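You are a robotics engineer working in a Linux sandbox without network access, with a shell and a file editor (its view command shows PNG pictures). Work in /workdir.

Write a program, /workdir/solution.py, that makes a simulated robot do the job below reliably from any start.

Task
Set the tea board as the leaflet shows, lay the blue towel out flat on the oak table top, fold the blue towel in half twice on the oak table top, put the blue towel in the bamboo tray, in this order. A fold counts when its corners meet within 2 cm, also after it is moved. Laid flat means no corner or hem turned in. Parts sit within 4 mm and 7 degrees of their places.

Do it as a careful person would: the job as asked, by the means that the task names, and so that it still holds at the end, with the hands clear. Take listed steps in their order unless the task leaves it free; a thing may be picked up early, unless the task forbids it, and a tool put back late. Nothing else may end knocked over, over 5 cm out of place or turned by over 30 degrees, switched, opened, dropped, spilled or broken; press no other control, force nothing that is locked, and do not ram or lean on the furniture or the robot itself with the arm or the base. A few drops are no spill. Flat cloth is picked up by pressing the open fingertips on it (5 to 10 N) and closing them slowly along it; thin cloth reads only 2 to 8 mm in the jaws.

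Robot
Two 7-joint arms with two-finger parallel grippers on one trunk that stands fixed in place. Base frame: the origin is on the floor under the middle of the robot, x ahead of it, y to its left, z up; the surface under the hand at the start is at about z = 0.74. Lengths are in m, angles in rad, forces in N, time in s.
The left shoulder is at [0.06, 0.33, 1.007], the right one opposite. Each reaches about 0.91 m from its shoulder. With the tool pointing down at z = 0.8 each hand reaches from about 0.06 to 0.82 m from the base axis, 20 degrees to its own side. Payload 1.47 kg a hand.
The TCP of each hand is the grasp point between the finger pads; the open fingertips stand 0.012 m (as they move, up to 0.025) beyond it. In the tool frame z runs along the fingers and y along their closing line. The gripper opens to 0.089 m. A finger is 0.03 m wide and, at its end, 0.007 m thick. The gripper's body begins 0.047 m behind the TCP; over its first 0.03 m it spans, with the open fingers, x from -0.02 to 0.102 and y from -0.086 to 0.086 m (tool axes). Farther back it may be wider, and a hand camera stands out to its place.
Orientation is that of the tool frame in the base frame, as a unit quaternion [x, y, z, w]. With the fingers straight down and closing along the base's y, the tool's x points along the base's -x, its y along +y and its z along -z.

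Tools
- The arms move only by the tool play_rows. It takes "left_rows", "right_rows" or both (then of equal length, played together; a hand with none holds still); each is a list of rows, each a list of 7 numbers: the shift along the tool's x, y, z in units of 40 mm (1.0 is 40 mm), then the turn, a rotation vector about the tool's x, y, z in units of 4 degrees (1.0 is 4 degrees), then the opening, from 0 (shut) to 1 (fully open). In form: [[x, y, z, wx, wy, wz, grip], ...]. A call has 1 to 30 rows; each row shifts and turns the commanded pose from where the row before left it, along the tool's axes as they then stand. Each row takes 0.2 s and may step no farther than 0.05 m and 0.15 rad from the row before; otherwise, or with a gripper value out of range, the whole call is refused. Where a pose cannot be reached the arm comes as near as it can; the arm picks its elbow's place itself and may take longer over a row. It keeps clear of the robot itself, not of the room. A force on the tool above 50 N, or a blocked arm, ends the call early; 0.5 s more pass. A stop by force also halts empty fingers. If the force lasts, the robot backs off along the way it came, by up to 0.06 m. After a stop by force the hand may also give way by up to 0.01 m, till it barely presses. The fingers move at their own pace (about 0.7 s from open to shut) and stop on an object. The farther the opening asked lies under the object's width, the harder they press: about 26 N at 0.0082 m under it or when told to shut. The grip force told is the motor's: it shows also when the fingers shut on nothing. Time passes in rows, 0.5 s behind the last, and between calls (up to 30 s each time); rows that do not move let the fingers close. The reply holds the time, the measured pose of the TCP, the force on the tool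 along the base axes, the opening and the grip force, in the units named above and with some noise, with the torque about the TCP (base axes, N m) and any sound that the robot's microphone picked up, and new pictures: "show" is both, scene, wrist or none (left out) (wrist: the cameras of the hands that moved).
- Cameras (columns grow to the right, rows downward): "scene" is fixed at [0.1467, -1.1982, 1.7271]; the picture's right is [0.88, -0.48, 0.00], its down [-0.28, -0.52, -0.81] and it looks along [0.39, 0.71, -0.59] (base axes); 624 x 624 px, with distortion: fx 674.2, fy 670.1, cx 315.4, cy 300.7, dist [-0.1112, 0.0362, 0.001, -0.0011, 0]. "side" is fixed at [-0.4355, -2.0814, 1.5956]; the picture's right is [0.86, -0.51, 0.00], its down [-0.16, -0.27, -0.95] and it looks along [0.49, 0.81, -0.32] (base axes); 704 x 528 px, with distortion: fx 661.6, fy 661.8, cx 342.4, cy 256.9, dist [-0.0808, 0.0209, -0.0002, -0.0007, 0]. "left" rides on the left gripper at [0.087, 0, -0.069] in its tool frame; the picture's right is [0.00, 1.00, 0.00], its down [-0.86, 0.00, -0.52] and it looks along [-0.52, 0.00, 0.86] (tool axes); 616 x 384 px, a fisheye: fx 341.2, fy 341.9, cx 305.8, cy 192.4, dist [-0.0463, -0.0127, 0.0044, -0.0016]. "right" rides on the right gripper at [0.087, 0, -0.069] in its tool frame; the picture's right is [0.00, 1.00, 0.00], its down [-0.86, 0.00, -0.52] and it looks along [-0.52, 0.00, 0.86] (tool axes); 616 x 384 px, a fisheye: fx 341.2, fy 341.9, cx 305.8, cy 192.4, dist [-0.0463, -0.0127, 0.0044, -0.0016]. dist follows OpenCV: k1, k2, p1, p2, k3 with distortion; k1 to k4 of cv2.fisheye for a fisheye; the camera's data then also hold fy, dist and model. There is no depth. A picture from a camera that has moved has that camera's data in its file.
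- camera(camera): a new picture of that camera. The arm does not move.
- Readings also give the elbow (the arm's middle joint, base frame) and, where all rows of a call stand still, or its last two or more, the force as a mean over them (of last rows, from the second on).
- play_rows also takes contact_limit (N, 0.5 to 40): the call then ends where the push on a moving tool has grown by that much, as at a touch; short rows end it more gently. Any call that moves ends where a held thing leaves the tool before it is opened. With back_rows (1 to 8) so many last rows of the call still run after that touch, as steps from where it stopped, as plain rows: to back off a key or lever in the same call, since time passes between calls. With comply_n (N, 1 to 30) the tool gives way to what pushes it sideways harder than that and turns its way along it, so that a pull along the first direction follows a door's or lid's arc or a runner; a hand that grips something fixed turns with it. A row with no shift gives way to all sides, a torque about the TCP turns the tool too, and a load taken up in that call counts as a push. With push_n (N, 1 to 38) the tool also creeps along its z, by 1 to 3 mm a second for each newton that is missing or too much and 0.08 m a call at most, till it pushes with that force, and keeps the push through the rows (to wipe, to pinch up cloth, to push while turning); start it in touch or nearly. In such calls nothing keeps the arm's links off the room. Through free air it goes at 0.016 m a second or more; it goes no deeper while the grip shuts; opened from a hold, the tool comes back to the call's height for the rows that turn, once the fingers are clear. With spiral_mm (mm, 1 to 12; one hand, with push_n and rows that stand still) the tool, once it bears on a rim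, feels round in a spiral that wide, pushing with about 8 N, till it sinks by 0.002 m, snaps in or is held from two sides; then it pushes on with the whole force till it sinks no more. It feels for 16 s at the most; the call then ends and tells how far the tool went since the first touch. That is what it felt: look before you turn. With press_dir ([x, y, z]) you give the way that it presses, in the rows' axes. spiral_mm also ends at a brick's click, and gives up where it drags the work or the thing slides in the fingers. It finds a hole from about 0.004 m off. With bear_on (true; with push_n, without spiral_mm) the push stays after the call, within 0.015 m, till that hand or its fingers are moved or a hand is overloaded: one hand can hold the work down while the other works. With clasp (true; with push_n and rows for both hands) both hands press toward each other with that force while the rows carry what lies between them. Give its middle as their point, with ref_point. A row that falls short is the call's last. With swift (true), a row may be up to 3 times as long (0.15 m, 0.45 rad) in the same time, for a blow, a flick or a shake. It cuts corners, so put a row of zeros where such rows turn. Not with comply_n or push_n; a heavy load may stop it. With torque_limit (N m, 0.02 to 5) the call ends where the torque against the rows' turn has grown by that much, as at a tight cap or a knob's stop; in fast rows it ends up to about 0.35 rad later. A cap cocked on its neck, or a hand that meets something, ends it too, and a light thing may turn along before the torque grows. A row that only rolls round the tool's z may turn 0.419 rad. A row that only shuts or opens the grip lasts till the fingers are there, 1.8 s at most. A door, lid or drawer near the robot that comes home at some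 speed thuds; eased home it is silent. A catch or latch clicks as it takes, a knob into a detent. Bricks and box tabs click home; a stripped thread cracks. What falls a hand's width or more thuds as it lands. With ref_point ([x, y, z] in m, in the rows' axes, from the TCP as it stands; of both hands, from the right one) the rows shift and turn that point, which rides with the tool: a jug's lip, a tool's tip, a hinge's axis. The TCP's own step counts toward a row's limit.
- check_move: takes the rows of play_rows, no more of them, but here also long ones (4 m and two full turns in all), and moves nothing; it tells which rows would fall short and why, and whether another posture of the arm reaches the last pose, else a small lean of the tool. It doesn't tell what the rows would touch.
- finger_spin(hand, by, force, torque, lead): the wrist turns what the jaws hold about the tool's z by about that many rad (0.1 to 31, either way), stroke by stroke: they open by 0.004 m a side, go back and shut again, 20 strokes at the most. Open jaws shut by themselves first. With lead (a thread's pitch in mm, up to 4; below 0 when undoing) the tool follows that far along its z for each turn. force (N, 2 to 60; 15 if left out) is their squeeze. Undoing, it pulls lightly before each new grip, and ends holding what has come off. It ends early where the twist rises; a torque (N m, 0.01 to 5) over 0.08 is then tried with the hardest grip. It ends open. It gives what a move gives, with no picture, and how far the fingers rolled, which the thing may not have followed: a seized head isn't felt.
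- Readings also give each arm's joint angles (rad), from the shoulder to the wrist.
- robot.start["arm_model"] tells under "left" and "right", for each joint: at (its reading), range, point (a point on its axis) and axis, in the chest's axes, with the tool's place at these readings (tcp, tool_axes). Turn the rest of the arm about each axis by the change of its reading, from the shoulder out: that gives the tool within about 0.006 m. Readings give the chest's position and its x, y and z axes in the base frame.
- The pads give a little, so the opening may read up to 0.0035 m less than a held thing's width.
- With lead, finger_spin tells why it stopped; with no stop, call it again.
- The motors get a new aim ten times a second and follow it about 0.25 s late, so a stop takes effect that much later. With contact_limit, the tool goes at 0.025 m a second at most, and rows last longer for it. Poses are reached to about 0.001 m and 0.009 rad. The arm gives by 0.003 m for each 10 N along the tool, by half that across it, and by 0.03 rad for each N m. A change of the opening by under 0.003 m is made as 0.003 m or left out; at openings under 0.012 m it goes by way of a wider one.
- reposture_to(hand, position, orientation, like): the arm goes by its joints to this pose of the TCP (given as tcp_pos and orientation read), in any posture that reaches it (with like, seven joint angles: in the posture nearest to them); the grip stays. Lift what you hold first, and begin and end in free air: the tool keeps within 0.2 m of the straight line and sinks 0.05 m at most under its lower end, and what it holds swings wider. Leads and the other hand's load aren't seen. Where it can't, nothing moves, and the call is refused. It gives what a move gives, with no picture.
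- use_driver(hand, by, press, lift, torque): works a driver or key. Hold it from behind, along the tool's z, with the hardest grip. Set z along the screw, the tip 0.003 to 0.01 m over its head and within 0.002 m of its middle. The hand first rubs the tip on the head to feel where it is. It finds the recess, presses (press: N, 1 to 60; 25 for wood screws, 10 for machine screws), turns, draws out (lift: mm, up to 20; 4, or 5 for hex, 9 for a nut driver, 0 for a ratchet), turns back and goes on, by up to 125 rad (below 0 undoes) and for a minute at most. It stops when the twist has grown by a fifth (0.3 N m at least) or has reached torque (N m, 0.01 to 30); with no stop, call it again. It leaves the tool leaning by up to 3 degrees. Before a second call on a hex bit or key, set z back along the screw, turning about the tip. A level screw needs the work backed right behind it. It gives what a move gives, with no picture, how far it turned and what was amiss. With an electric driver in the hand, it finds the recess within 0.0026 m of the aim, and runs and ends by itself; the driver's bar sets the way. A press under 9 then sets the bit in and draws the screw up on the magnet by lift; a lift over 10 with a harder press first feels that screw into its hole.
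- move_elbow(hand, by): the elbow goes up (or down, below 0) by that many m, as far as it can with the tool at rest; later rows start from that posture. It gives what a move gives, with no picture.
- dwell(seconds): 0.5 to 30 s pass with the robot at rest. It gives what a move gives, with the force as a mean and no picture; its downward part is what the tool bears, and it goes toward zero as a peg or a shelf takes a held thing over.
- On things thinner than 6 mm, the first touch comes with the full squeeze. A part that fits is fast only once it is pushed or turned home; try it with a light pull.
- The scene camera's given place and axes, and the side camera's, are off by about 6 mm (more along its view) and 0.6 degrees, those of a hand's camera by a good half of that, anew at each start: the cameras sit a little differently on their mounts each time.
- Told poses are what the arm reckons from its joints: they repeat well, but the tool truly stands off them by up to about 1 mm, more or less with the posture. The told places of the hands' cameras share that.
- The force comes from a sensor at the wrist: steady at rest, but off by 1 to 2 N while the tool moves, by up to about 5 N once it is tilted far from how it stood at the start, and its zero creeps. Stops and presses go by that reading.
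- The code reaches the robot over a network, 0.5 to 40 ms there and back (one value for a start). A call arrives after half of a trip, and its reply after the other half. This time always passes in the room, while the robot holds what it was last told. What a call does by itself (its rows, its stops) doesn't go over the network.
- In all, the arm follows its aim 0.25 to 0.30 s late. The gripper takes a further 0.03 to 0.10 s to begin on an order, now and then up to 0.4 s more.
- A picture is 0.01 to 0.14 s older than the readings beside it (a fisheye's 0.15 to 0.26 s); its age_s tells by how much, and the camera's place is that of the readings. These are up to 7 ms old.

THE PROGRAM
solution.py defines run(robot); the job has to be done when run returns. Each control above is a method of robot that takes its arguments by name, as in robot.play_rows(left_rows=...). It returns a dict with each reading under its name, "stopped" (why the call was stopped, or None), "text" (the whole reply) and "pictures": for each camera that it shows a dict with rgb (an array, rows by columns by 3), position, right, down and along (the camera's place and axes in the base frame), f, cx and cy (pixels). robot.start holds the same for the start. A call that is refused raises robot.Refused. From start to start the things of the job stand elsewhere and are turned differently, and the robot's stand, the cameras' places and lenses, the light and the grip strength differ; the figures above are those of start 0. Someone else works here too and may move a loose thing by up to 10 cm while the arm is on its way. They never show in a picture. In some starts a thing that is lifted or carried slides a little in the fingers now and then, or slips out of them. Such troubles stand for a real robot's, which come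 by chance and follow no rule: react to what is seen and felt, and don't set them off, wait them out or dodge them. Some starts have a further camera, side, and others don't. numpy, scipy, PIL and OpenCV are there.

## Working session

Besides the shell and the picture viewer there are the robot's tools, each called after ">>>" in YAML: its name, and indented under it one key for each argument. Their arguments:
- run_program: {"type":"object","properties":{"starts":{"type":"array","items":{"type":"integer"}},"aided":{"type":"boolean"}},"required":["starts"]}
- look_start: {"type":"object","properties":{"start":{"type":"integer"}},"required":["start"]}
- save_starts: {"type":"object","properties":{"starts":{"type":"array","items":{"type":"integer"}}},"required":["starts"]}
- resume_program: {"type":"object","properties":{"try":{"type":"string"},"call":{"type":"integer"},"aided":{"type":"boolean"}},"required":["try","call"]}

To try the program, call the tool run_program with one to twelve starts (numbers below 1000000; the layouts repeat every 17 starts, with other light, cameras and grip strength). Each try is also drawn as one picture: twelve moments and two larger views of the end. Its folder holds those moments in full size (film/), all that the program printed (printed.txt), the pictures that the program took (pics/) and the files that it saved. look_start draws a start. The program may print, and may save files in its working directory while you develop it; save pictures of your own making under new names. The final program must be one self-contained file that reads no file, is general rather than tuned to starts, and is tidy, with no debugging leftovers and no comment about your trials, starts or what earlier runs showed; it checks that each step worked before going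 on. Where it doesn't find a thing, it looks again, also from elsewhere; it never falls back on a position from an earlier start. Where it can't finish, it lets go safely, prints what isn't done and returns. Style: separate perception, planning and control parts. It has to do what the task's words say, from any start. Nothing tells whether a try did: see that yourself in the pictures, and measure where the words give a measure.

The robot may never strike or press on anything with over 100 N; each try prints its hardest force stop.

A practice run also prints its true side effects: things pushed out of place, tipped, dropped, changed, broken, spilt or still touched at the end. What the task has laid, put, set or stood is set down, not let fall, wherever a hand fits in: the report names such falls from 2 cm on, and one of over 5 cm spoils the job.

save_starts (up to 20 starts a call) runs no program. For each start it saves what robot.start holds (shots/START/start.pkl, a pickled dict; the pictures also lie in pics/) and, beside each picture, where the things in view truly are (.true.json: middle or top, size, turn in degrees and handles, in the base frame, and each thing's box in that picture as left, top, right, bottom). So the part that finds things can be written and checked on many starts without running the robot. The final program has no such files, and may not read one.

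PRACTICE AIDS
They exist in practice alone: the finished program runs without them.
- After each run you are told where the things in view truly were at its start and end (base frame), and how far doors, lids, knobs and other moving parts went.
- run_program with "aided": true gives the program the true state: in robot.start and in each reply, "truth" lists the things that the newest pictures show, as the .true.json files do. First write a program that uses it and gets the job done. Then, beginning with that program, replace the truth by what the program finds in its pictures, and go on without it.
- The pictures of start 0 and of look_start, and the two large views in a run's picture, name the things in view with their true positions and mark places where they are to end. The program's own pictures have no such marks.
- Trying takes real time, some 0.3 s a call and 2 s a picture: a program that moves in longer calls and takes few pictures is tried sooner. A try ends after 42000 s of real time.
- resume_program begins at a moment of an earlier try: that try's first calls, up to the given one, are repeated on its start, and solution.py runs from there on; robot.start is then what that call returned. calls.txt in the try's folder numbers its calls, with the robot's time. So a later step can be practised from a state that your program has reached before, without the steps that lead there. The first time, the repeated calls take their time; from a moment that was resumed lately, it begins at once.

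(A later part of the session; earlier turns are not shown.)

>>> run_program:
  starts: [210,228,248,267,288,304,309,325,353,357,379,399]
  aided: true

```text
start 210: the program ran to its end; ended at 630 s after 305 calls; force stops 0; side effects: none; picture: runs/021_start210/film.png
truly, at the start (base frame, m): tea board middle [0.535, -0.269, 0.748], turned 91.0 degrees; clay teapot middle [0.315, -0.418, 0.772], turned -168.0 degrees; tea infuser middle [0.376, -0.283, 0.759], turned 47.0 degrees; teapot lid middle [0.391, -0.182, 0.756], turned -98.0 degrees; tea cup middle [0.277, -0.049, 0.76], turned -72.0 degrees; tea cup middle [0.38, -0.037, 0.76], turned -3.0 degrees; tea cup middle [0.302, -0.176, 0.76], turned 57.0 degrees; tea cup middle [0.517, -0.053, 0.76], turned 80.0 degrees; blue towel middle [0.374, 0.089, 0.758], its own corners [[0.405, 0.137, 0.741], [0.406, 0.011, 0.741], [0.419, 0.077, 0.781], [0.359, 0.21, 0.741]], 24% lying open; oak table top top [0.565, 0.01, 0.74], turned -90.0 degrees; cloth tray top [0.38, 0.36, 0.745], turned -90.0 degrees; bamboo tray middle [0.38, 0.36, 0.751], turned -90.0 degrees; tea set leaflet middle [0.766, -0.218, 0.873], turned -88.0 degrees
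truly, at the end (base frame, m): tea board middle [0.535, -0.269, 0.748], turned 91.0 degrees; clay teapot middle [0.537, -0.337, 0.784], turned 91.0 degrees; tea infuser middle [0.537, -0.337, 0.799], turned 51.0 degrees; teapot lid middle [0.536, -0.337, 0.827], turned -98.0 degrees; tea cup middle [0.498, -0.181, 0.772], turned -72.0 degrees; tea cup middle [0.569, -0.18, 0.772], turned -3.0 degrees; tea cup middle [0.5, -0.248, 0.772], turned 56.0 degrees; tea cup middle [0.571, -0.246, 0.772], turned 80.0 degrees; blue towel middle [0.502, 0.059, 0.743], its own corners [[0.355, -0.087, 0.741], [0.366, 0.188, 0.755], [0.647, 0.205, 0.741], [0.642, -0.078, 0.75]], 96% lying open; oak table top top [0.565, 0.01, 0.74], turned -90.0 degrees; cloth tray top [0.38, 0.36, 0.745], turned -90.0 degrees; tea set leaflet middle [0.767, -0.219, 0.873], turned -89.0 degrees; bamboo tray middle [0.38, 0.36, 0.751], turned -90.0 degrees

start 228: the program ran to its end; ended at 705 s after 338 calls; force stops 0; side effects: none; picture: runs/021_start228/film.png
truly, at the start (base frame, m): tea board middle [0.548, -0.185, 0.748], turned 84.0 degrees; clay teapot middle [0.433, -0.428, 0.772], turned -95.0 degrees; tea infuser middle [0.282, -0.295, 0.759], turned -90.0 degrees; teapot lid middle [0.404, -0.273, 0.756], turned -83.0 degrees; tea cup middle [0.297, -0.121, 0.76], turned 78.0 degrees; tea cup middle [0.393, -0.166, 0.76], turned -152.0 degrees; tea cup middle [0.397, -0.062, 0.76], turned 172.0 degrees; tea cup middle [0.299, -0.034, 0.76], turned -117.0 degrees; blue towel middle [0.482, 0.111, 0.76], its own corners [[0.505, 0.163, 0.748], [0.51, 0.045, 0.741], [0.487, 0.119, 0.788], [0.483, 0.235, 0.741]], 24% lying open; oak table top top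 [0.565, 0.01, 0.74], turned -90.0 degrees; cloth tray top [0.38, 0.36, 0.745], turned -90.0 degrees; tea set leaflet middle [0.766, -0.234, 0.873], turned -90.0 degrees; bamboo tray middle [0.38, 0.36, 0.751], turned -90.0 degrees
truly, at the end (base frame, m): tea board middle [0.548, -0.185, 0.748], turned 84.0 degrees; clay teapot middle [0.542, -0.252, 0.784], turned 85.0 degrees; tea infuser middle [0.542, -0.251, 0.799], turned -87.0 degrees; teapot lid middle [0.542, -0.251, 0.827], turned -83.0 degrees; tea cup middle [0.522, -0.093, 0.772], turned 79.0 degrees; tea cup middle [0.586, -0.167, 0.772], turned -152.0 degrees; tea cup middle [0.593, -0.102, 0.772], turned 173.0 degrees; tea cup middle [0.514, -0.159, 0.772], turned -117.0 degrees; blue towel middle [0.42, 0.099, 0.742], its own corners [[0.567, 0.239, 0.741], [0.562, -0.051, 0.741], [0.277, -0.047, 0.741], [0.273, 0.247, 0.741]], 98% lying open; oak table top top [0.565, 0.01, 0.74], turned -90.0 degrees; cloth tray top [0.38, 0.36, 0.745], turned -90.0 degrees; bamboo tray middle [0.38, 0.36, 0.751], turned -90.0 degrees

start 248: the program ran to its end; ended at 677 s after 331 calls; force stops 0; side effects: none; picture: runs/021_start248/film.png
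truly, at the start (base frame, m): tea board middle [0.555, -0.304, 0.748], turned -86.0 degrees; clay teapot middle [0.37, -0.434, 0.772], turned 88.0 degrees; tea infuser middle [0.328, -0.306, 0.759], turned -113.0 degrees; teapot lid middle [0.319, 0.04, 0.756], turned 77.0 degrees; tea cup middle [0.302, -0.123, 0.76], turned -64.0 degrees; tea cup middle [0.528, -0.071, 0.76], turned 135.0 degrees; tea cup middle [0.282, -0.202, 0.76], turned -83.0 degrees; tea cup middle [0.388, -0.216, 0.76], turned -105.0 degrees; blue towel middle [0.456, 0.087, 0.758], its own corners [[0.495, 0.136, 0.748], [0.493, 0.02, 0.741], [0.335, 0.015, 0.751], [0.443, 0.21, 0.741]], 34% lying open; oak table top top [0.565, 0.01, 0.74], turned -90.0 degrees; cloth tray top [0.38, 0.36, 0.745], turned -90.0 degrees; bamboo tray middle [0.38, 0.36, 0.751], turned -90.0 degrees; tea set leaflet middle [0.765, -0.234, 0.873], turned -92.0 degrees
truly, at the end (base frame, m): tea board middle [0.555, -0.304, 0.748], turned -86.0 degrees; clay teapot middle [0.551, -0.237, 0.784], turned -86.0 degrees; tea infuser middle [0.55, -0.237, 0.799], turned -116.0 degrees; teapot lid middle [0.551, -0.237, 0.827], turned 67.0 degrees; tea cup middle [0.521, -0.33, 0.772], turned -74.0 degrees; tea cup middle [0.593, -0.325, 0.772], turned 135.0 degrees; tea cup middle [0.524, -0.395, 0.772], turned -84.0 degrees; tea cup middle [0.597, -0.39, 0.772], turned -104.0 degrees; blue towel middle [0.416, 0.045, 0.746], its own corners [[0.266, -0.084, 0.753], [0.285, 0.127, 0.741], [0.521, 0.106, 0.745], [0.506, -0.057, 0.741]], 73% lying open; oak table top top [0.565, 0.01, 0.74], turned -90.0 degrees; cloth tray top [0.38, 0.36, 0.745], turned -90.0 degrees; bamboo tray middle [0.38, 0.36, 0.751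], turned -90.0 degrees

start 267: the program ran to its end; ended at 675 s after 332 calls; force stops 0; side effects: none; picture: runs/021_start267/film.png
truly, at the start (base frame, m): tea board middle [0.546, -0.232, 0.748], turned -85.0 degrees; clay teapot middle [0.367, -0.371, 0.772], turned -85.0 degrees; tea infuser middle [0.277, -0.264, 0.759], turned -61.0 degrees; teapot lid middle [0.413, -0.258, 0.756], turned -92.0 degrees; tea cup middle [0.42, -0.047, 0.76], turned -101.0 degrees; tea cup middle [0.341, -0.461, 0.76], turned 178.0 degrees; tea cup middle [0.302, -0.091, 0.76], turned -178.0 degrees; tea cup middle [0.392, -0.158, 0.76], turned -36.0 degrees; blue towel middle [0.477, 0.09, 0.759], its own corners [[0.501, 0.146, 0.742], [0.5, 0.023, 0.741], [0.484, 0.109, 0.789], [0.485, 0.216, 0.741]], 27% lying open; oak table top top [0.565, 0.01, 0.74], turned -90.0 degrees; cloth tray top [0.38, 0.36, 0.745], turned -90.0 degrees; bamboo tray middle [0.38, 0.36, 0.751], turned -90.0 degrees; tea set leaflet middle [0.764, -0.211, 0.873], turned -94.0 degrees
truly, at the end (base frame, m): tea board middle [0.546, -0.232, 0.748], turned -85.0 degrees; clay teapot middle [0.54, -0.164, 0.784], turned -86.0 degrees; tea infuser middle [0.541, -0.164, 0.799], turned -64.0 degrees; teapot lid middle [0.541, -0.164, 0.827], turned -93.0 degrees; tea cup middle [0.584, -0.251, 0.772], turned -100.0 degrees; tea cup middle [0.516, -0.323, 0.772], turned 178.0 degrees; tea cup middle [0.513, -0.258, 0.772], turned 161.0 degrees; tea cup middle [0.59, -0.317, 0.772], turned -36.0 degrees; blue towel middle [0.411, 0.042, 0.752], its own corners [[0.337, -0.138, 0.755], [0.464, 0.036, 0.741], [0.47, 0.209, 0.742], [0.446, 0.015, 0.741]],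 37% lying open; oak table top top [0.565, 0.01, 0.74], turned -90.0 degrees; cloth tray top [0.38, 0.36, 0.745], turned -90.0 degrees

start 288: the program ran to its end; ended at 689 s after 332 calls; force stops 0; side effects: none; picture: runs/021_start288/film.png
truly, at the start (base frame, m): tea board middle [0.601, -0.299, 0.748], turned -91.0 degrees; clay teapot middle [0.429, -0.442, 0.772], turned -179.0 degrees; tea infuser middle [0.359, -0.297, 0.759], turned -109.0 degrees; teapot lid middle [0.455, -0.211, 0.756], turned 17.0 degrees; tea cup middle [0.366, -0.148, 0.76], turned -59.0 degrees; tea cup middle [0.488, -0.098, 0.76], turned -105.0 degrees; tea cup middle [0.454, -0.314, 0.76], turned -105.0 degrees; tea cup middle [0.351, 0.048, 0.76], turned -32.0 degrees; blue towel middle [0.533, 0.026, 0.759], its own corners [[0.552, 0.078, 0.741], [0.563, -0.041, 0.741], [0.552, -0.003, 0.798], [0.514, 0.154, 0.741]], 24% lying open; oak table top top [0.615, -0.04, 0.74], turned -90.0 degrees; cloth tray top [0.43, 0.31, 0.745], turned -90.0 degrees; bamboo tray middle [0.43, 0.31, 0.751], turned -90.0 degrees
truly, at the end (base frame, m): tea board middle [0.601, -0.299, 0.748], turned -91.0 degrees; clay teapot middle [0.602, -0.232, 0.784], turned -92.0 degrees; tea infuser middle [0.603, -0.232, 0.799], turned -112.0 degrees; teapot lid middle [0.602, -0.231, 0.827], turned 17.0 degrees; tea cup middle [0.564, -0.321, 0.772], turned -58.0 degrees; tea cup middle [0.636, -0.387, 0.772], turned -105.0 degrees; tea cup middle [0.636, -0.322, 0.772], turned -104.0 degrees; tea cup middle [0.563, -0.386, 0.772], turned -32.0 degrees; blue towel middle [0.553, 0.014, 0.742], its own corners [[0.691, 0.164, 0.749], [0.701, -0.126, 0.75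], [0.416, -0.137, 0.741], [0.407, 0.155, 0.741]], 98% lying open; oak table top top [0.615, -0.04, 0.74], turned -90.0 degrees; cloth tray top [0.43, 0.31, 0.745], turned -90.0 degrees; tea set leaflet middle [0.814, -0.295, 0.873], turned -94.0 degrees; bamboo tray middle [0.43, 0.31, 0.751], turned -90.0 degrees

start 304: the program ran to its end; ended at 835 s after 407 calls; force stops 0; side effects: none; picture: runs/021_start304/film.png
truly, at the start (base frame, m): tea board middle [0.592, -0.279, 0.748], turned -88.0 degrees; clay teapot middle [0.395, -0.436, 0.772], turned 129.0 degrees; tea infuser middle [0.325, -0.276, 0.759], turned 35.0 degrees; teapot lid middle [0.358, -0.023, 0.756], turned 6.0 degrees; tea cup middle [0.341, -0.115, 0.76], turned -56.0 degrees; tea cup middle [0.59, -0.079, 0.76], turned 81.0 degrees; tea cup middle [0.413, -0.254, 0.76], turned -78.0 degrees; tea cup middle [0.45, -0.08, 0.76], turned 1.0 degrees; blue towel middle [0.551, 0.09, 0.758], its own corners [[0.573, 0.152, 0.746], [0.592, 0.028, 0.741], [0.542, 0.055, 0.744], [0.515, 0.208, 0.741]], 27% lying open; oak table top top [0.615, 0.01, 0.74], turned -90.0 degrees; cloth tray top [0.43, 0.36, 0.745], turned -90.0 degrees; bamboo tray middle [0.43, 0.36, 0.751], turned -90.0 degrees; tea set leaflet middle [0.827, -0.268, 0.873], turned -90.0 degrees
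truly, at the end (base frame, m): tea board middle [0.592, -0.279, 0.748], turned -88.0 degrees; clay teapot middle [0.59, -0.211, 0.784], turned -88.0 degrees; tea infuser middle [0.592, -0.211, 0.799], turned 33.0 degrees; teapot lid middle [0.592, -0.211, 0.827], turned 4.0 degrees; tea cup middle [0.557, -0.303, 0.772], turned -65.0 degrees; tea cup middle [0.629, -0.299, 0.772], turned 82.0 degrees; tea cup middle [0.631, -0.366, 0.772], turned -78.0 degrees; tea cup middle [0.558, -0.369, 0.772], turned 2.0 degrees; blue towel middle [0.564, 0.046, 0.742], its own corners [[0.699, 0.191, 0.741], [0.701, -0.101, 0.742], [0.414, -0.099, 0.741], [0.437, 0.166, 0.741]], 99% lying open; oak table top top [0.615, 0.01, 0.74], turned -90.0 degrees; cloth tray top [0.43, 0.36, 0.745], turned -90.0 degrees; tea set leaflet middle [0.827, -0.268, 0.873], turned -90.0 degrees; bamboo tray middle [0.43, 0.36, 0.751], turned -90.0 degrees

start 309: the program ran to its end; ended at 645 s after 309 calls; force stops 0; side effects: none; picture: runs/021_start309/film.png
truly, at the start (base frame, m): tea board middle [0.496, -0.084, 0.748], turned -96.0 degrees; clay teapot middle [0.285, -0.304, 0.772], turned 166.0 degrees; tea infuser middle [0.239, -0.102, 0.759], turned -87.0 degrees; teapot lid middle [0.353, -0.17, 0.756], turned -90.0 degrees; tea cup middle [0.267, 0.137, 0.76], turned 170.0 degrees; tea cup middle [0.346, 0.078, 0.76], turned -9.0 degrees; tea cup middle [0.355, -0.008, 0.76], turned -114.0 degrees; tea cup middle [0.318, -0.087, 0.76], turned 75.0 degrees; blue towel middle [0.342, 0.173, 0.758], its own corners [[0.382, 0.219, 0.743], [0.368, 0.099, 0.741], [0.351, 0.193, 0.782], [0.334, 0.307, 0.741]], 24% lying open; oak table top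 top [0.515, 0.11, 0.74], turned -90.0 degrees; cloth tray top [0.33, 0.46, 0.745], turned -90.0 degrees; tea set leaflet middle [0.704, -0.134, 0.873], turned -90.0 degrees; bamboo tray middle [0.33, 0.46, 0.751], turned -90.0 degrees
truly, at the end (base frame, m): tea board middle [0.496, -0.084, 0.748], turned -96.0 degrees; clay teapot middle [0.502, -0.017, 0.784], turned -96.0 degrees; tea infuser middle [0.503, -0.018, 0.799], turned -87.0 degrees; teapot lid middle [0.503, -0.018, 0.827], turned -90.0 degrees; tea cup middle [0.45, -0.167, 0.772], turned 84.0 degrees; tea cup middle [0.457, -0.103, 0.772], turned 82.0 degrees; tea cup middle [0.529, -0.109, 0.772], turned -115.0 degrees; tea cup middle [0.523, -0.175, 0.772], turned 75.0 degrees; blue towel middle [0.379, 0.188, 0.747], its own corners [[0.301, 0.248, 0.75], [0.311, 0.241, 0.741], [0.32, 0.223, 0.741], [0.31, 0.247, 0.761]], 25% lying open; oak table top top [0.515, 0.11, 0.74], turned -90.0 degrees; cloth tray top [0.33, 0.46, 0.745], turned -90.0 degrees; bamboo tray middle [0.33, 0.46, 0.751], turned -90.0 degrees; tea set leaflet middle [0.714, -0.136, 0.873], turned -92.0 degrees

start 325: the program ran to its end; ended at 616 s after 299 calls; force stops 0; side effects: none; picture: runs/021_start325/film.png
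truly, at the start (base frame, m): tea board middle [0.482, -0.299, 0.748], turned -89.0 degrees; clay teapot middle [0.297, -0.469, 0.772], turned -54.0 degrees; tea infuser middle [0.273, -0.253, 0.759], turned -122.0 degrees; teapot lid middle [0.305, -0.344, 0.756], turned -88.0 degrees; tea cup middle [0.198, -0.107, 0.76], turned -62.0 degrees; tea cup middle [0.443, -0.119, 0.76], turned 63.0 degrees; tea cup middle [0.278, -0.062, 0.76], turned 103.0 degrees; tea cup middle [0.342, -0.154, 0.76], turned -90.0 degrees; blue towel middle [0.38, 0.051, 0.759], its own corners [[0.415, 0.106, 0.749], [0.419, -0.016, 0.741], [0.364, -0.002, 0.757], [0.368, 0.187, 0.741]], 29% lying open; oak table top top [0.515, -0.04, 0.74], turned -90.0 degrees; cloth tray top [0.33, 0.31, 0.745], turned -90.0 degrees; bamboo tray middle [0.33, 0.31, 0.751], turned -90.0 degrees; tea set leaflet middle [0.707, -0.315, 0.873], turned -94.0 degrees
truly, at the end (base frame, m): tea board middle [0.482, -0.299, 0.748], turned -89.0 degrees; clay teapot middle [0.48, -0.231, 0.784], turned -88.0 degrees; tea infuser middle [0.48, -0.23, 0.799], turned -125.0 degrees; teapot lid middle [0.48, -0.229, 0.827], turned -88.0 degrees; tea cup middle [0.447, -0.322, 0.772], turned -92.0 degrees; tea cup middle [0.52, -0.387, 0.772], turned 62.0 degrees; tea cup middle [0.447, -0.387, 0.772], turned 102.0 degrees; tea cup middle [0.518, -0.319, 0.772], turned -90.0 degrees; blue towel middle [0.291, 0.033, 0.74], its own corners [[0.48, 0.007, 0.75], [0.265, -0.153, 0.759], [0.186, 0.059, 0.663], [0.332, 0.188, 0.741]], 81% lying open; oak table top top [0.515, -0.04, 0.74], turned -90.0 degrees; cloth tray top [0.33, 0.31, 0.745], turned -90.0 degrees; bamboo tray middle [0.33, 0.31, 0.751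], turned -90.0 degrees

start 353: the program ran to its end; ended at 642 s after 303 calls; force stops 0; side effects: none; picture: runs/021_start353/film.png
truly, at the start (base frame, m): tea board middle [0.636, -0.327, 0.748], turned -90.0 degrees; clay teapot middle [0.44, -0.492, 0.772], turned 136.0 degrees; tea infuser middle [0.401, -0.34, 0.759], turned -84.0 degrees; teapot lid middle [0.501, -0.28, 0.756], turned -84.0 degrees; tea cup middle [0.411, -0.169, 0.76], turned 63.0 degrees; tea cup middle [0.561, -0.086, 0.76], turned 121.0 degrees; tea cup middle [0.364, -0.246, 0.76], turned -100.0 degrees; tea cup middle [0.489, -0.197, 0.76], turned -83.0 degrees; blue towel middle [0.542, 0.053, 0.757], its own corners [[0.578, 0.115, 0.745], [0.584, -0.014, 0.741], [0.414, -0.001, 0.741], [0.52, 0.179, 0.741]], 31% lying open; oak table top top [0.665, -0.04, 0.74], turned -90.0 degrees; cloth tray top [0.48, 0.31, 0.745], turned -90.0 degrees; bamboo tray middle [0.48, 0.31, 0.751], turned -90.0 degrees; tea set leaflet middle [0.833, -0.277, 0.873], turned -92.0 degrees
truly, at the end (base frame, m): tea board middle [0.636, -0.327, 0.748], turned -90.0 degrees; clay teapot middle [0.636, -0.26, 0.784], turned -90.0 degrees; tea infuser middle [0.636, -0.26, 0.799], turned -85.0 degrees; teapot lid middle [0.636, -0.26, 0.827], turned -85.0 degrees; tea cup middle [0.6, -0.414, 0.772], turned 63.0 degrees; tea cup middle [0.672, -0.415, 0.772], turned 125.0 degrees; tea cup middle [0.6, -0.35, 0.772], turned -100.0 degrees; tea cup middle [0.671, -0.35, 0.772], turned -83.0 degrees; blue towel middle [0.504, -0.044, 0.75], its own corners [[0.533, 0.147, 0.741], [0.527, -0.021, 0.746], [0.485, -0.225, 0.752], [0.435, -0.084, 0.743]], 40%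 lying open; oak table top top [0.665, -0.04, 0.74], turned -90.0 degrees; cloth tray top [0.48, 0.31, 0.745], turned -90.0 degrees; bamboo tray middle [0.48, 0.31, 0.751], turned -90.0 degrees

start 357: the program ran to its end; ended at 780 s after 392 calls; force stops 0; side effects: none; picture: runs/021_start357/film.png
truly, at the start (base frame, m): tea board middle [0.66, -0.407, 0.748], turned -89.0 degrees; clay teapot middle [0.502, -0.495, 0.772], turned 179.0 degrees; tea infuser middle [0.403, -0.421, 0.759], turned -100.0 degrees; teapot lid middle [0.495, -0.362, 0.756], turned -91.0 degrees; tea cup middle [0.496, -0.182, 0.76], turned 107.0 degrees; tea cup middle [0.408, -0.296, 0.76], turned 3.0 degrees; tea cup middle [0.609, -0.19, 0.76], turned 135.0 degrees; tea cup middle [0.499, -0.28, 0.76], turned -60.0 degrees; blue towel middle [0.584, -0.027, 0.759], its own corners [[0.627, 0.016, 0.748], [0.61, -0.097, 0.741], [0.575, -0.031, 0.787], [0.605, 0.104, 0.741]], 29% lying open; oak table top top [0.665, -0.09, 0.74], turned -90.0 degrees; cloth tray top [0.48, 0.26, 0.745], turned -90.0 degrees; bamboo tray middle [0.48, 0.26, 0.751], turned -90.0 degrees; tea set leaflet middle [0.87, -0.343, 0.873], turned -87.0 degrees
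truly, at the end (base frame, m): tea board middle [0.66, -0.407, 0.748], turned -89.0 degrees; clay teapot middle [0.66, -0.34, 0.784], turned -90.0 degrees; tea infuser middle [0.662, -0.339, 0.799], turned -97.0 degrees; teapot lid middle [0.662, -0.339, 0.827], turned -94.0 degrees; tea cup middle [0.625, -0.43, 0.772], turned 105.0 degrees; tea cup middle [0.625, -0.495, 0.772], turned 3.0 degrees; tea cup middle [0.697, -0.43, 0.772], turned 136.0 degrees; tea cup middle [0.698, -0.495, 0.772], turned -61.0 degrees; blue towel middle [0.529, -0.03, 0.744], its own corners [[0.461, 0.118, 0.744], [0.467, 0.115, 0.743], [0.468, -0.18, 0.743], [0.459, -0.173, 0.745]], 49% lying open; oak table top top [0.665, -0.09, 0.74], turned -90.0 degrees; cloth tray top [0.48, 0.26, 0.745], turned -90.0 degrees; bamboo tray middle [0.48, 0.26, 0.751], turned -90.0 degrees; tea set leaflet middle [0.87, -0.343, 0.873], turned -87.0 degrees

start 379: the program ran to its end; ended at 187 s after 104 calls; force stops 0; side effects: none; picture: runs/021_start379/film.png
truly, at the start (base frame, m): tea board middle [0.508, -0.208, 0.748], turned -89.0 degrees; clay teapot middle [0.331, -0.415, 0.772], turned -112.0 degrees; tea infuser middle [0.248, -0.252, 0.759], turned -52.0 degrees; teapot lid middle [0.305, -0.147, 0.756], turned 81.0 degrees; tea cup middle [0.213, -0.045, 0.76], turned 28.0 degrees; tea cup middle [0.328, -0.036, 0.76], turned -83.0 degrees; tea cup middle [0.35, -0.261, 0.76], turned -89.0 degrees; tea cup middle [0.427, -0.02, 0.76], turned -134.0 degrees; blue towel middle [0.429, 0.145, 0.757], its own corners [[0.466, 0.195, 0.745], [0.459, 0.072, 0.741], [0.281, 0.133, 0.741], [0.445, 0.275, 0.741]], 34% lying open; oak table top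 top [0.515, 0.06, 0.74], turned -90.0 degrees; cloth tray top [0.33, 0.41, 0.745], turned -90.0 degrees; tea set leaflet middle [0.714, -0.14, 0.873], turned -89.0 degrees; bamboo tray middle [0.33, 0.41, 0.751], turned -90.0 degrees
truly, at the end (base frame, m): tea board middle [0.579, -0.075, 0.748], turned -90.0 degrees; clay teapot middle [0.558, -0.008, 0.796], turned -98.0 degrees; tea infuser middle [0.248, -0.252, 0.759], turned -52.0 degrees; teapot lid middle [0.305, -0.147, 0.756], turned 81.0 degrees; tea cup middle [0.213, -0.045, 0.76], turned 28.0 degrees; tea cup middle [0.328, -0.036, 0.76], turned -83.0 degrees; tea cup middle [0.35, -0.261, 0.76], turned -89.0 degrees; tea cup middle [0.427, -0.02, 0.76], turned -134.0 degrees; blue towel middle [0.429, 0.145, 0.757], its own corners [[0.466, 0.195, 0.745], [0.459, 0.072, 0.741], [0.281, 0.133, 0.741], [0.445, 0.275, 0.741]], 34% lying open; oak table top top [0.515, 0.06, 0.74], turned -90.0 degrees; cloth tray top [0.33, 0.41, 0.745], turned -90.0 degrees; bamboo tray middle [0.33, 0.41, 0.751], turned -90.0 degrees; tea set leaflet middle [0.754, -0.113, 0.873], turned -90.0 degrees

start 399: the program ran to its end; ended at 636 s after 321 calls; force stops 0; side effects: none; picture: runs/021_start399/film.png
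truly, at the start (base frame, m): tea board middle [0.548, -0.4, 0.748], turned 90.0 degrees; clay teapot middle [0.337, -0.476, 0.772], turned -87.0 degrees; tea infuser middle [0.294, -0.276, 0.759], turned -92.0 degrees; teapot lid middle [0.437, -0.595, 0.756], turned 72.0 degrees; tea cup middle [0.452, -0.138, 0.76], turned -83.0 degrees; tea cup middle [0.377, -0.126, 0.76], turned -66.0 degrees; tea cup middle [0.299, -0.184, 0.76], turned 99.0 degrees; tea cup middle [0.402, -0.312, 0.76], turned 42.0 degrees; blue towel middle [0.433, 0.002, 0.76], its own corners [[0.466, 0.054, 0.746], [0.467, -0.063, 0.741], [0.454, -0.002, 0.799], [0.426, 0.123, 0.742]], 24% lying open; oak table top top [0.565, -0.09, 0.74], turned -90.0 degrees; cloth tray top [0.38, 0.26, 0.745], turned -90.0 degrees; bamboo tray middle [0.38, 0.26, 0.751], turned -90.0 degrees; tea set leaflet middle [0.748, -0.289, 0.873], turned -91.0 degrees
truly, at the end (base frame, m): tea board middle [0.548, -0.4, 0.748], turned 90.0 degrees; clay teapot middle [0.548, -0.468, 0.784], turned 86.0 degrees; tea infuser middle [0.549, -0.467, 0.799], turned -95.0 degrees; teapot lid middle [0.549, -0.466, 0.827], turned 71.0 degrees; tea cup middle [0.583, -0.312, 0.772], turned -73.0 degrees; tea cup middle [0.512, -0.377, 0.772], turned -73.0 degrees; tea cup middle [0.512, -0.311, 0.772], turned 99.0 degrees; tea cup middle [0.583, -0.378, 0.772], turned 43.0 degrees; blue towel middle [0.38, 0.238, 0.755], its own corners [[0.428, 0.333, 0.746], [0.418, 0.332, 0.758], [0.454, 0.312, 0.746], [0.481, 0.159, 0.766]], 32% lying open; oak table top top [0.565, -0.09, 0.74], turned -90.0 degrees; cloth tray top [0.38, 0.26, 0.745], turned -90.0 degrees; bamboo tray middle [0.38, 0.26, 0.751],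 turned -90.0 degrees
```

```bash
cd /workdir
for s in 210 228 248 267 288 304 309 325 353 357 379 399; do echo "== $s"; grep -E "^(RESULT|VARIANT|FOLD|STOWED|FAILED|real|Trace)" runs/021_start$s/log.txt | sed -e 's/\[\[.*//' -e 's/z0\.[0-9]* //g' | cut -c1-130; done
```

```text
== 210
RESULT pot 0.9 t0 yaw0 | ser 0.9 t0 | lid 0.5 t0 | cup 1.0 t0 | cup 1.0 t0 | cup 2.0 t0 | cup 0.1 t0 real 719.1301202774048
VARIANT [0.06, 0.07, 0.045] 0.045 E2
FOLD1 True call 200 misfit 15.1 open 0.50 top 0.766  d01 12 d12 293 d23 28 d30 292 d02 289 d13 296 
FOLD2 True call 212 misfit 19.1 open 0.27 top 0.787  d01 10 d12 30 d23 38 d30 18 d02 24 d13 23 
STOWED True call 224 misfit 19.4 open 0.23 top 0.781  d01 9 d12 53 d23 65 d30 26 d02 51 d13 28 
VARIANT [0.06, 0.07, 0.045] 0.035 spine2
FAILED Unfinished('time')
real 5551.347784757614
== 228
RESULT pot 1.6 t0 yaw0 | ser 2.4 t0 | lid 2.4 t0 | cup 1.0 t0 | cup 0.8 t0 | cup 1.8 t0 | cup 0.2 t0 real 658.2329726219177
VARIANT [0.06, 0.07, 0.045] 0.035 spine2
FOLD1 False call 290 misfit 147.0 open 1.00 top 0.754  d01 299 d12 288 d23 284 d30 279 d02 415 d13 399 
VARIANT [0.06, 0.06, 0.045] 0.045 E1
FAILED Unfinished('time')
real 5423.849247455597
== 248
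RESULT pot 1.5 t0 yaw0 | ser 1.4 t0 | lid 1.5 t0 | cup 1.3 t0 | cup 1.1 t0 | cup 1.0 t0 | cup 0.6 t0 real 731.3539817333221
VARIANT [0.06, 0.06, 0.045] 0.045 E1
FOLD1 True call 223 misfit 22.0 open 0.48 top 0.767  d01 296 d12 7 d23 293 d30 10 d02 303 d13 286 
FOLD2 True call 235 misfit 27.3 open 0.26 top 0.777  d01 7 d12 26 d23 20 d30 33 d02 23 d13 38 
STOWED True call 248 misfit 21.2 open 0.25 top 0.778  d01 9 d12 34 d23 16 d30 25 d02 28 d13 32 
VARIANT [0.06, 0.06, 0.035] 0.045 E2
FAILED Unfinished('time')
real 5662.006227493286
== 267
RESULT pot 0.2 t0 yaw0 | ser 1.0 t0 | lid 1.0 t0 | cup 0.3 t0 | cup 1.7 t0 | cup 1.4 t0 | cup 0.5 t0 real 645.633398771286
VARIANT [0.06, 0.06, 0.035] 0.045 E2
FOLD1 True call 169 misfit 12.3 open 0.49 top 0.766  d01 6 d12 291 d23 5 d30 293 d02 296 d13 288 
FOLD2 True call 181 misfit 37.5 open 0.28 top 0.776  d01 35 d12 11 d23 12 d30 35 d02 42 d13 10 
STOWED True call 194 misfit inf open 0.37 top 0.802  d01 51 d12 279 d23 40 d30 251 d02 281 d13 244 
VARIANT [0.06, 0.07, 0.045] 0.035 E2
FOLD1 True call 264 misfit 11.5 open 0.48 top 0.764  d01 6 d12 293 d23 8 d30 294 d02 297 d13 290 
FOLD2 True call 276 misfit inf open 0.28 top 0.786  d01 141 d12 258 d23 117 d30 14 d02 120 d13 149 
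VARIANT [0.06, 0.07, 0.045] 0.045 spine2
FAILED Unfinished('time')
real 5451.592528581619
== 288
RESULT pot 1.5 t0 yaw0 | ser 1.7 t0 | lid 0.5 t0 | cup 0.3 t0 | cup 1.6 t0 | cup 1.0 t0 | cup 1.4 t0 real 679.418484210968
VARIANT [0.06, 0.07, 0.045] 0.035 E2
FOLD1 True call 172 misfit 12.9 open 0.47 top 0.766  d01 8 d12 293 d23 21 d30 283 d02 301 d13 275 
FOLD2 True call 184 misfit 18.0 open 0.26 top 0.789  d01 17 d12 29 d23 32 d30 17 d02 35 d13 17 
STOWED True call 197 misfit 30.8 open 0.25 top 0.781  d01 26 d12 30 d23 25 d30 8 d02 18 d13 23 
VARIANT [0.06, 0.07, 0.045] 0.045 spine2
FAILED Unfinished('time')
real 5429.273904323578
== 304
RESULT pot 0.6 t0 yaw0 | ser 2.4 t0 | lid 2.4 t0 | cup 0.6 t0 | cup 1.2 t0 | cup 0.8 t0 | cup 0.8 t0 real 693.2736632823944
VARIANT [0.06, 0.07, 0.045] 0.045 spine2
FAILED Unfinished('time')
real 5433.614537000656
== 309
RESULT pot 1.6 t0 yaw0 | ser 2.1 t0 | lid 2.1 t0 | cup 1.8 t0 | cup 0.6 t0 | cup 1.5 t0 | cup 1.3 t0 real 758.3869149684906
VARIANT [0.06, 0.06, 0.045] 0.045 E1
FOLD1 True call 192 misfit 6.6 open 0.52 top 0.757  d01 293 d12 12 d23 290 d30 25 d02 305 d13 278 
FOLD2 True call 205 misfit 13.3 open 0.28 top 0.766  d01 24 d12 14 d23 15 d30 23 d02 19 d13 22 
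STOWED True call 218 misfit inf open 0.29 top 0.781  d01 29 d12 186 d23 190 d30 28 d02 208 d13 37 
VARIANT [0.06, 0.06, 0.035] 0.035 E2
FOLD1 True call 298 misfit 3.5 open 0.50 top 0.762  d01 288 d12 10 d23 279 d30 10 d02 288 d13 279 
FAILED Unfinished('time')
real 5401.552002668381
== 325
RESULT pot 0.9 t0 yaw0 | ser 1.0 t0 | lid 1.7 t0 | cup 1.0 t0 | cup 0.4 t0 | cup 1.6 t0 | cup 2.0 t0 real 703.2528343200684
VARIANT [0.06, 0.06, 0.035] 0.035 E2
FOLD1 True call 201 misfit 4.4 open 0.52 top 0.748  d01 295 d12 8 d23 296 d30 6 d02 302 d13 289 
FOLD2 True call 213 misfit 26.2 open 0.27 top 0.770  d01 6 d12 26 d23 14 d30 28 d02 26 d13 30 
STOWED True call 226 misfit 30.8 open 0.29 top 0.767  d01 84 d12 32 d23 41 d30 14 d02 55 d13 69 
VARIANT [0.06, 0.07, 0.045] 0.045 E2
FAILED Unfinished('time')
real 5557.023965597153
== 353
RESULT pot 1.5 t0 yaw0 | ser 1.5 t0 | lid 1.5 t0 | cup 2.0 t0 | cup 1.1 t0 | cup 0.6 t0 | cup 1.5 t0 real 657.65438580513
VARIANT [0.06, 0.07, 0.045] 0.045 E2
FOLD1 True call 196 misfit 12.9 open 0.47 top 0.763  d01 13 d12 291 d23 9 d30 296 d02 297 d13 290 
FOLD2 True call 208 misfit 22.2 open 0.27 top 0.778  d01 34 d12 36 d23 11 d30 8 d02 18 d13 34 
STOWED True call 220 misfit 35.7 open 0.26 top 0.798  d01 56 d12 38 d23 14 d30 53 d02 66 d13 36 
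VARIANT [0.06, 0.07, 0.045] 0.045 spine2
FAILED Unfinished('time')
real 5439.020083904266
== 357
RESULT pot 1.9 t0 yaw0 | ser 3.2 t0 | lid 3.2 t0 | cup 1.0 t0 | cup 1.6 t0 | cup 1.2 t0 | cup 0.4 t0 real 855.9837117195129
VARIANT [0.06, 0.07, 0.045] 0.045 spine2
FOLD1 True call 200 misfit 17.0 open 0.49 top 0.766  d01 14 d12 293 d23 21 d30 291 d02 306 d13 278 
FOLD2 True call 213 misfit 11.8 open 0.25 top 0.778  d01 16 d12 13 d23 5 d30 9 d02 10 d13 12 
STOWED True call 225 misfit 35.4 open 0.26 top 0.787  d01 36 d12 13 d23 10 d30 42 d02 48 d13 11 
VARIANT [0.06, 0.06, 0.045] 0.035 E1
FAILED Unfinished('time')
real 5446.253776073456
== 379
FAILED Unfinished('the teapot is not in its place')
real 697.850016117096
== 399
RESULT pot 0.5 t0 yaw-4 | ser 1.8 t0 | lid 2.7 t0 | cup 1.7 t0 | cup 0.6 t0 | cup 0.4 t0 | cup 1.5 t0 real 802.167662858963
VARIANT [0.06, 0.06, 0.035] 0.045 E2
FOLD1 True call 202 misfit 3.8 open 0.49 top 0.758  d01 293 d12 16 d23 296 d30 3 d02 297 d13 292 
FOLD2 True call 214 misfit 6.1 open 0.25 top 0.765  d01 16 d12 13 d23 11 d30 5 d02 7 d13 19 
STOWED True call 227 misfit inf open 0.35 top 0.789  d01 138 d12 133 d23 268 d30 11 d02 269 d13 137 
VARIANT [0.06, 0.07, 0.045] 0.045 E2
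FOLD1 True call 298 misfit 10.5 open 0.48 top 0.763  d01 280 d12 26 d23 295 d30 5 d02 298 d13 278 
FOLD2 True call 310 misfit 21.5 open 0.27 top 0.769  d01 22 d12 27 d23 18 d30 32 d02 14 d13 39 
FAILED Unfinished('time')
real 5584.6877562999725
```

```bash
cd /workdir; cat parts/70_tea.py; cat runs/021_start379/log.txt | cut -c1-200
```

```text
# ---------------------------------------------------------------- the job: the tea set

class TeaSet:
    """As the leaflet shows: the teapot in the big ring, with its spout to the left when seen
    from it toward the cups; then the infuser in it, the lid on that, and a cup in each small ring."""

    HAND = "right"
    LOOKOUTS = ((0.41, 0.02), (0.41, -0.36), (0.3, -0.2), (0.33, 0.1), (0.48, -0.52), (0.55, -0.15))
    FOOT_OVER_BOARD = {POT: 0.0, INFUSER: 0.028, LID: 0.059, CUP: 0.0}
    SEATED = 0.0025         # a part that stops higher than this over its seat has landed on an edge
    TRIES = 6

    def __init__(self, station):
        self.station, self.arms = station, station.arms
        self.board = None
        self.loose, self.placed = [], []
        self.towel = np.zeros((0, 3))

    def run(self):
        for hand in SHOULDER:
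            self.arms.reposture(hand, self.station.home(hand))
        self.survey(self.calibrate())
        for kind in (POT, INFUSER, LID):
            self.set_part(kind, POT_SEAT)
        for seat in sorted(CUP_SEATS, key=lambda seat: -self.board.point(seat)[0]):
            self.set_part(CUP, seat)

    # -- finding things

    def lookout(self, index):
        place = at(self.LOOKOUTS[index], self.station.z)
        pose = looking_at(place, 0.43, allowed_yaw(self.HAND, place, 0.0), 0.42)
        return self.station.look_from(self.HAND, pose, MAX_OPENING)

    def find_board(self):
        views = []
        for index in range(len(self.LOOKOUTS)):
            views.append(self.lookout(index))
            found = [find_board(view, self.station.z, MAP_LOW, MAP_HIGH) for view in views[-2:] if index > 0]
            if any(found):
                self.board = max(filter(None, found), key=lambda board: board.quality)
                return views
        raise Unfinished("the tea board was not found")

    def calibrate(self):
        """Looks at the board from all round, to learn how the camera sits on the hand.
        Returns the views from the lookouts."""
        for _ in range(3):
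            far = self.find_board()
            middle = self.board.point((0, 0))
            stands = ((allowed_yaw(self.HAND, middle, 0.0), 0.27, 0.0), (-1.57, 0.24, 0.3), (-3.14, 0.3, 0.6), (-4.6, 0.24, 0.1))
            near = [self.station.look_from(self.HAND, looking_at(middle, distance, yaw, tilt), ceiling=0.12)
                    for yaw, distance, tilt in stands]
            mount, board = calibrate(near + far[-2:], self.board)
            if all(fit_board([view], board).quality > 0.55 for view in near):
                self.station.mounts[self.HAND], self.board = mount, board
                for view in far:
                    view.remount(mount)
                return far
        raise Unfinished("the tea board could not be measured")

    def survey(self, views=()):
        """Finds the loose parts afresh, from more places as long as some are missing."""
        views, self.loose = list(views), []
        for index in range(len(self.LOOKOUTS)):
            if index >= len(views):
                views.append(self.lookout(index))
                self.follow_board(views[index])
            self.station.table.add(views[index], self.station.z)
            self.station.table.add_under(board_points(self.board))
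            self.note_parts(views[index])
            if index > 0 and not any(self.missing(kind) for kind in self.FOOT_OVER_BOARD):
                break
        self.towel = towel_points(views, self.station.z)
        self.station.table.add_under(np.vstack([self.towel] + [body_points(thing) for thing in self.loose]))
        for pot in (thing for thing in self.loose if thing.kind is POT):
            pot.spout, _ = find_spout(views, pot.foot)

    def missing(self, kind, among=None):
        among = self.loose + self.placed if among is None else among
        return (4 if kind is CUP else 1) - sum(thing.kind is kind for thing in among)

    def note_parts(self, view):
        """Adds what the view shows to the loose parts; of two at one place, the clearer is kept."""
        surface = ndimage.binary_dilation(self.station.table.surface(), np.ones((9, 9)))
        things = list(self.loose)
        for kind in (kind for kind in self.FOOT_OVER_BOARD if self.missing(kind, self.placed)):
            for thing in find_parts(view, kind, self.station.z, MAP_LOW, MAP_HIGH, 6):
                if self.over_board(thing.foot):
                    top = view.slide_to(thing.foot + kind.height * UP, self.station.z + BOARD_TOP + kind.height)
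                    thing = fit_part(view, kind, top - kind.height * UP)
                if surface[map_cells(thing.foot)]:
                    thing.quality += 0.3 * (kind is POT) - 0.3 * norm(thing.foot[:2] - view.place[:2])
                    things.append(thing)
        self.loose = []
        for thing in sorted(things, key=lambda thing: -thing.quality):
            apart = all(norm((thing.foot - other.foot)[:2]) > 0.6 * (thing.kind.radius + other.kind.radius)
                        for other in self.loose + self.placed)
            if apart and self.missing(thing.kind):
                self.loose.append(thing)

    def over_board(self, place):
        return bool(np.all(abs(turned(place[:2] - self.board.middle[:2], -self.board.yaw)) < BOARD_SIZE / 2))

    def free_rings(self, but=None):
        """The rings that nothing hides, leaving out the one at the place but."""
        hidden = [thing.foot for thing in self.placed] + ([] if but is None else [but])
        return [ring for ring in RINGS if all(norm((self.board.point(ring[0]) - h)[:2]) > 0.02 for h in hidden)]

    def follow_board(self, view, but=None):
        """Measures the board anew, and tells if it has been moved; what stands on it has gone along."""
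        rings = self.free_rings(but)
        here = fit_board([view], self.board, rings)
        found = here if here.quality > 0.45 else find_board(view, self.station.z, MAP_LOW, MAP_HIGH, rings)
        if found is None or (found is not here and found.quality < here.quality + 0.2):
            return False
        found.yaw = self.board.yaw + wrap(found.yaw - self.board.yaw, math.pi)
        shift = max(norm(found.point(seat) - self.board.point(seat)) for seat, _, _ in RINGS)
        print("   board", round(shift * 1000, 1), round(found.quality, 2))
        if norm(view.place - found.middle) > 0.3 and shift < 0.012:
            return False
        for thing in self.placed:
            local = turned(thing.foot[:2] - self.board.middle[:2], -self.board.yaw)
            thing.foot = at(found.point(local), thing.foot[2])
            thing.spout += found.yaw - self.board.yaw
        self.board = found
        return shift > 0.005

    def clutter(self, but=None):
        things = [body_points(thing) for thing in self.loose + self.placed if thing is not but]
        return np.vstack(things + [board_points(self.board), self.towel, self.station.table.backdrop(self.station.z)])

    def seat_of(self, kind, local):
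        if kind in (INFUSER, LID):
            return at(self.placed[-1].foot, self.board.point(local)[2] + self.FOOT_OVER_BOARD[kind])
        return self.board.point(local)

    def hover(self, thing, yaw):
        back = 0.04 * heading(yaw) if thing.kind is POT else np.zeros(2)
        pose = Pose(thing.foot + at(-back, thing.kind.height + 0.06), yaw)
        return self.station.look_from(self.HAND, pose, approach_opening(thing.kind), ceiling=0.15)

    def refind(self, thing, view, least=0.45):
        """Measures a part anew, if it is still near where it was."""
        found = fit_part(view, thing.kind, thing.foot)
        if found.quality < least:
            near = find_parts(view, thing.kind, thing.foot[2], thing.foot[:2] - 0.12, thing.foot[:2] + 0.12)
            others = [other for other in self.loose + self.placed if other is not thing and other.kind is thing.kind]
            near = [t for t in near if all(norm((t.foot - other.foot)[:2]) > 0.025 for other in others)]
            found = min(near, key=lambda t: norm(t.foot - thing.foot), default=None)
        thing.quality = found.quality if found else 0.0
        if found:
            thing.foot = found.foot
        return found is not None

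    def measure_pot(self, pot):
        """Tells the spout from the handle, from the side."""
        for _ in range(3):
            low, high = yaw_range(self.HAND, pot.foot)
            yaws = [yaw for yaw in wrap(pot.spout) + math.pi * np.arange(-2.5, 2) if low <= yaw <= high]
            yaw = min(yaws, key=lambda yaw: abs(yaw - self.arms.pose(self.HAND).yaw))
            view = self.station.look_from(self.HAND, looking_at(pot.foot + 0.04 * UP, 0.22, yaw, -0.15), ceiling=0.15)
            if not self.refind(pot, view):
                return False
            pot.spout, margin = find_spout([view], pot.foot)
            if margin > 0.08 and abs(wrap(pot.spout - yaw - math.pi / 2, math.pi)) < 0.7:
                return True
        return False

    # -- moving them

    def set_part(self, kind, local):
        for _ in range(self.TRIES):
            things = [thing for thing in self.loose if thing.kind is kind]
            if things:
                thing = min(things, key=lambda thing: norm(thing.foot - self.board.point(local)))
                if self.take_and_set(thing, local):
                    self.loose.remove(thing)
                    self.placed.append(thing)
                    return
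                if thing.quality > 0:
                    continue
            self.survey()
        raise Unfinished(f"the {kind.name} is not in its place")

    def take_and_set(self, thing, local):
        """One try. If it fails, thing.quality tells whether the thing's place is still known."""
        kind = thing.kind
        if kind is POT and not self.measure_pot(thing):
            return False
        take, put = plan_grip(self.HAND, thing, self.seat_of(kind, local), self.board.yaw + math.pi / 2,
                              self.clutter(but=thing), self.arms.pose(self.HAND).yaw)
        before = thing.foot
        if not self.refind(thing, self.hover(thing, take)) or norm(thing.foot - before) > 0.012:
            return False
        if not self.grip(thing, take):
            return False
        origin, gap = thing.foot, self.deliver(thing, local, put)
        if gap is None and self.holds(kind) and self.carry(thing, origin, take):
            self.lower(holding(kind, origin, take))
        self.let_go(kind)
        thing.quality = 0.0
        return gap is not None and self.is_seated(thing, local, sure=gap < self.SEATED)

    def grip(self, thing, yaw):
        kind = thing.kind
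        pose = holding(kind, thing.foot, yaw)
        over = pose.shifted(UP * (kind.height - kind.grip_height + 0.004))
        if self.arms.go(self.HAND, over.at_height(self.arms.pose(self.HAND).p[2]), over, rest=1, speed=0.15):
            self.arms.go(self.HAND, pose, speed=0.025, contact_limit=7)
        if norm(self.arms.pose(self.HAND).p - pose.p) < 0.004:
            self.arms.jaws({self.HAND: max(0.0, kind.grip_width - 0.012)})
            if self.holds(kind):
                return True
        self.let_go(kind)
        return False

    def holds(self, kind):
        return abs(self.arms.opening(self.HAND) - kind.grip_width + 0.001) < 0.005

    def deliver(self, thing, local, yaw):
        """Carries a held part to its seat, also if that has moved, and lowers it there.
        Returns how far above the seat it stopped, or None."""
        kind, start = thing.kind, self.arms.pose(self.HAND)
        spout_offset, in_hand = thing.spout - start.yaw, start.p[2] - thing.foot[2]
        for _ in range(3):
            if kind is POT:
                yaw += wrap(self.board.yaw + math.pi / 2 - spout_offset - yaw)
            if not self.carry(thing, self.seat_of(kind, local), yaw):
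                return None
            view = self.station.view(self.HAND)
            foot = self.arms.pose(self.HAND).p - in_hand * UP
            if self.follow_board(view, but=foot):
                continue
            seen = fit_part(view, kind, foot, (0.0005, 0.0005, 0.01), (0.01, 0.004, 0.002))
            slid = foot[2] - seen.foot[2] if seen.quality > 0.6 else 0.0
            print("   in hand", np.round((seen.foot - foot) * 1000, 1), round(seen.quality, 2))
            thing.foot, thing.spout = self.seat_of(kind, local), yaw + spout_offset
            fingers_on_pot = 0.008 if kind is INFUSER else 0.0
            gap = self.feel_into_seat(Pose(thing.foot + (in_hand + max(slid * (slid > 0.006), fingers_on_pot)) * UP, yaw))
            return gap if self.holds(kind) else None
        return None

    def carry(self, thing, seat, yaw):
        """Brings a held part to just over a seat; False if it did not get there."""
        kind, start = thing.kind, self.arms.pose(self.HAND)
        clutter, in_hand = self.clutter(but=thing), holding(kind, np.zeros(3), yaw).p
        radius = 0.08 if kind is POT else max(kind.radius, kind.grip_width / 2 + 0.013) + 0.007
        end = seat + {INFUSER: 0.044, LID: 0.016}.get(kind, 0.014) * UP
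        way = plan_carry(start.p - in_hand, end, radius, clutter, self.station.table.surface())
        lengths = np.cumsum([1e-6] + [norm((b - a)[:2]) + 1e-6 for a, b in zip(way, way[1:])])
        poses = [holding(kind, foot, start.yaw + share * (yaw - start.yaw))
                 for foot, share in zip(way, (lengths - lengths[0]) / (lengths[-1] - lengths[0]))]
        poses = keep_clear(poses, kind.grip_width, clutter) + [holding(kind, end, yaw)]
        arrived = self.arms.go(self.HAND, *poses, speed=0.16, rest=2)
        thing.foot = self.arms.pose(self.HAND).p - in_hand
        return arrived and self.holds(kind)

    def lower(self, goal, over=0.01):
        """Lowers the hand until its load touches; returns how far above the goal that was."""
        here = self.arms.pose(self.HAND)
        over = goal.at_height(max(here.p[2] - 0.002, goal.p[2] + over))
        self.arms.go(self.HAND, here.at_height(over.p[2]), over, rest=1, speed=0.05)
        self.arms.go(self.HAND, goal.shifted(-0.005 * UP), speed=0.015, contact_limit=3)
        print("   lower: ended", np.round((self.arms.pose(self.HAND).p - goal.p) * 1000, 1))
        return self.arms.pose(self.HAND).p[2] - goal.p[2]

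    def feel_into_seat(self, goal):
        """Lowers a part; if it lands on an edge, tries a little to each side."""
        tries = [(self.lower(goal), goal)]
        for side in spokes(4):
            if tries[-1][0] < self.SEATED:
                break
            beside = goal.shifted(at(0.0016 * side, 0.0))
            tries.append((self.lower(beside, tries[-1][0] + 0.002), beside))
        gap, best = min(tries, key=lambda tried: tried[0])
        return gap if best is tries[-1][1] else self.lower(best, tries[-1][0] + 0.002)

    def let_go(self, kind):
        self.arms.jaws({self.HAND: approach_opening(kind)})
        here = self.arms.pose(self.HAND)
        self.arms.go(self.HAND, here.shifted(UP * (kind.height - kind.grip_height + 0.01)), speed=0.1)

    def is_seated(self, thing, local, sure):
        """Looks at a part that was set down; unless it was felt to sit, the picture has to be clear."""
        view = self.hover(thing, self.arms.pose(self.HAND).yaw)
        self.follow_board(view, but=thing.foot)
        seat = self.seat_of(thing.kind, local)
        if not self.refind(thing, view, 0.25 if sure else 0.45):
            return False
        print("   seated:", thing.kind.name, np.round((thing.foot - seat) * 1000, 1), round(thing.quality, 2))
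        miss = norm((thing.foot - seat)[:2])
        return miss < 0.004 if sure else miss < 0.002 and thing.quality > 0.8

   board 151.3 0.72
   board 1.6 0.51
   in hand [0. 0. 0.] 0.0
   lower: ended [ 4.1 -0.2 18.3]
   lower: ended [ 0.5 -0.3 18.2]
   lower: ended [-0.3 -0.2 19.6]
   lower: ended [ 0.2  0.3 20. ]
   lower: ended [ 1.1  0.1 18.2]
   lower: ended [-1.  -0.6 18.5]
   board 0.9 0.7
   seated: teapot [2.  0.2 0. ] 0.48
   board 2.0 0.8
   board 1.8 0.82
   board 3.1 0.94
   board 1.8 0.89
   board 0.9 0.86
   board 1.4 0.78
   board 2.8 0.83
   board 3.3 0.93
   board 3.0 0.89
   board 1.5 0.86
   board 1.8 0.79
   board 1.8 0.82
   board 3.0 0.91
   board 3.1 0.89
   board 0.4 0.85
   board 0.7 0.78
   board 1.5 0.82
   board 3.2 0.91
   board 3.1 0.9
   board 0.3 0.85
   board 0.6 0.78
   board 2.0 0.82
   board 3.2 0.92
   board 3.7 0.89
   board 1.4 0.86

FAILED Unfinished('the teapot is not in its place')
real 697.850016117096
```

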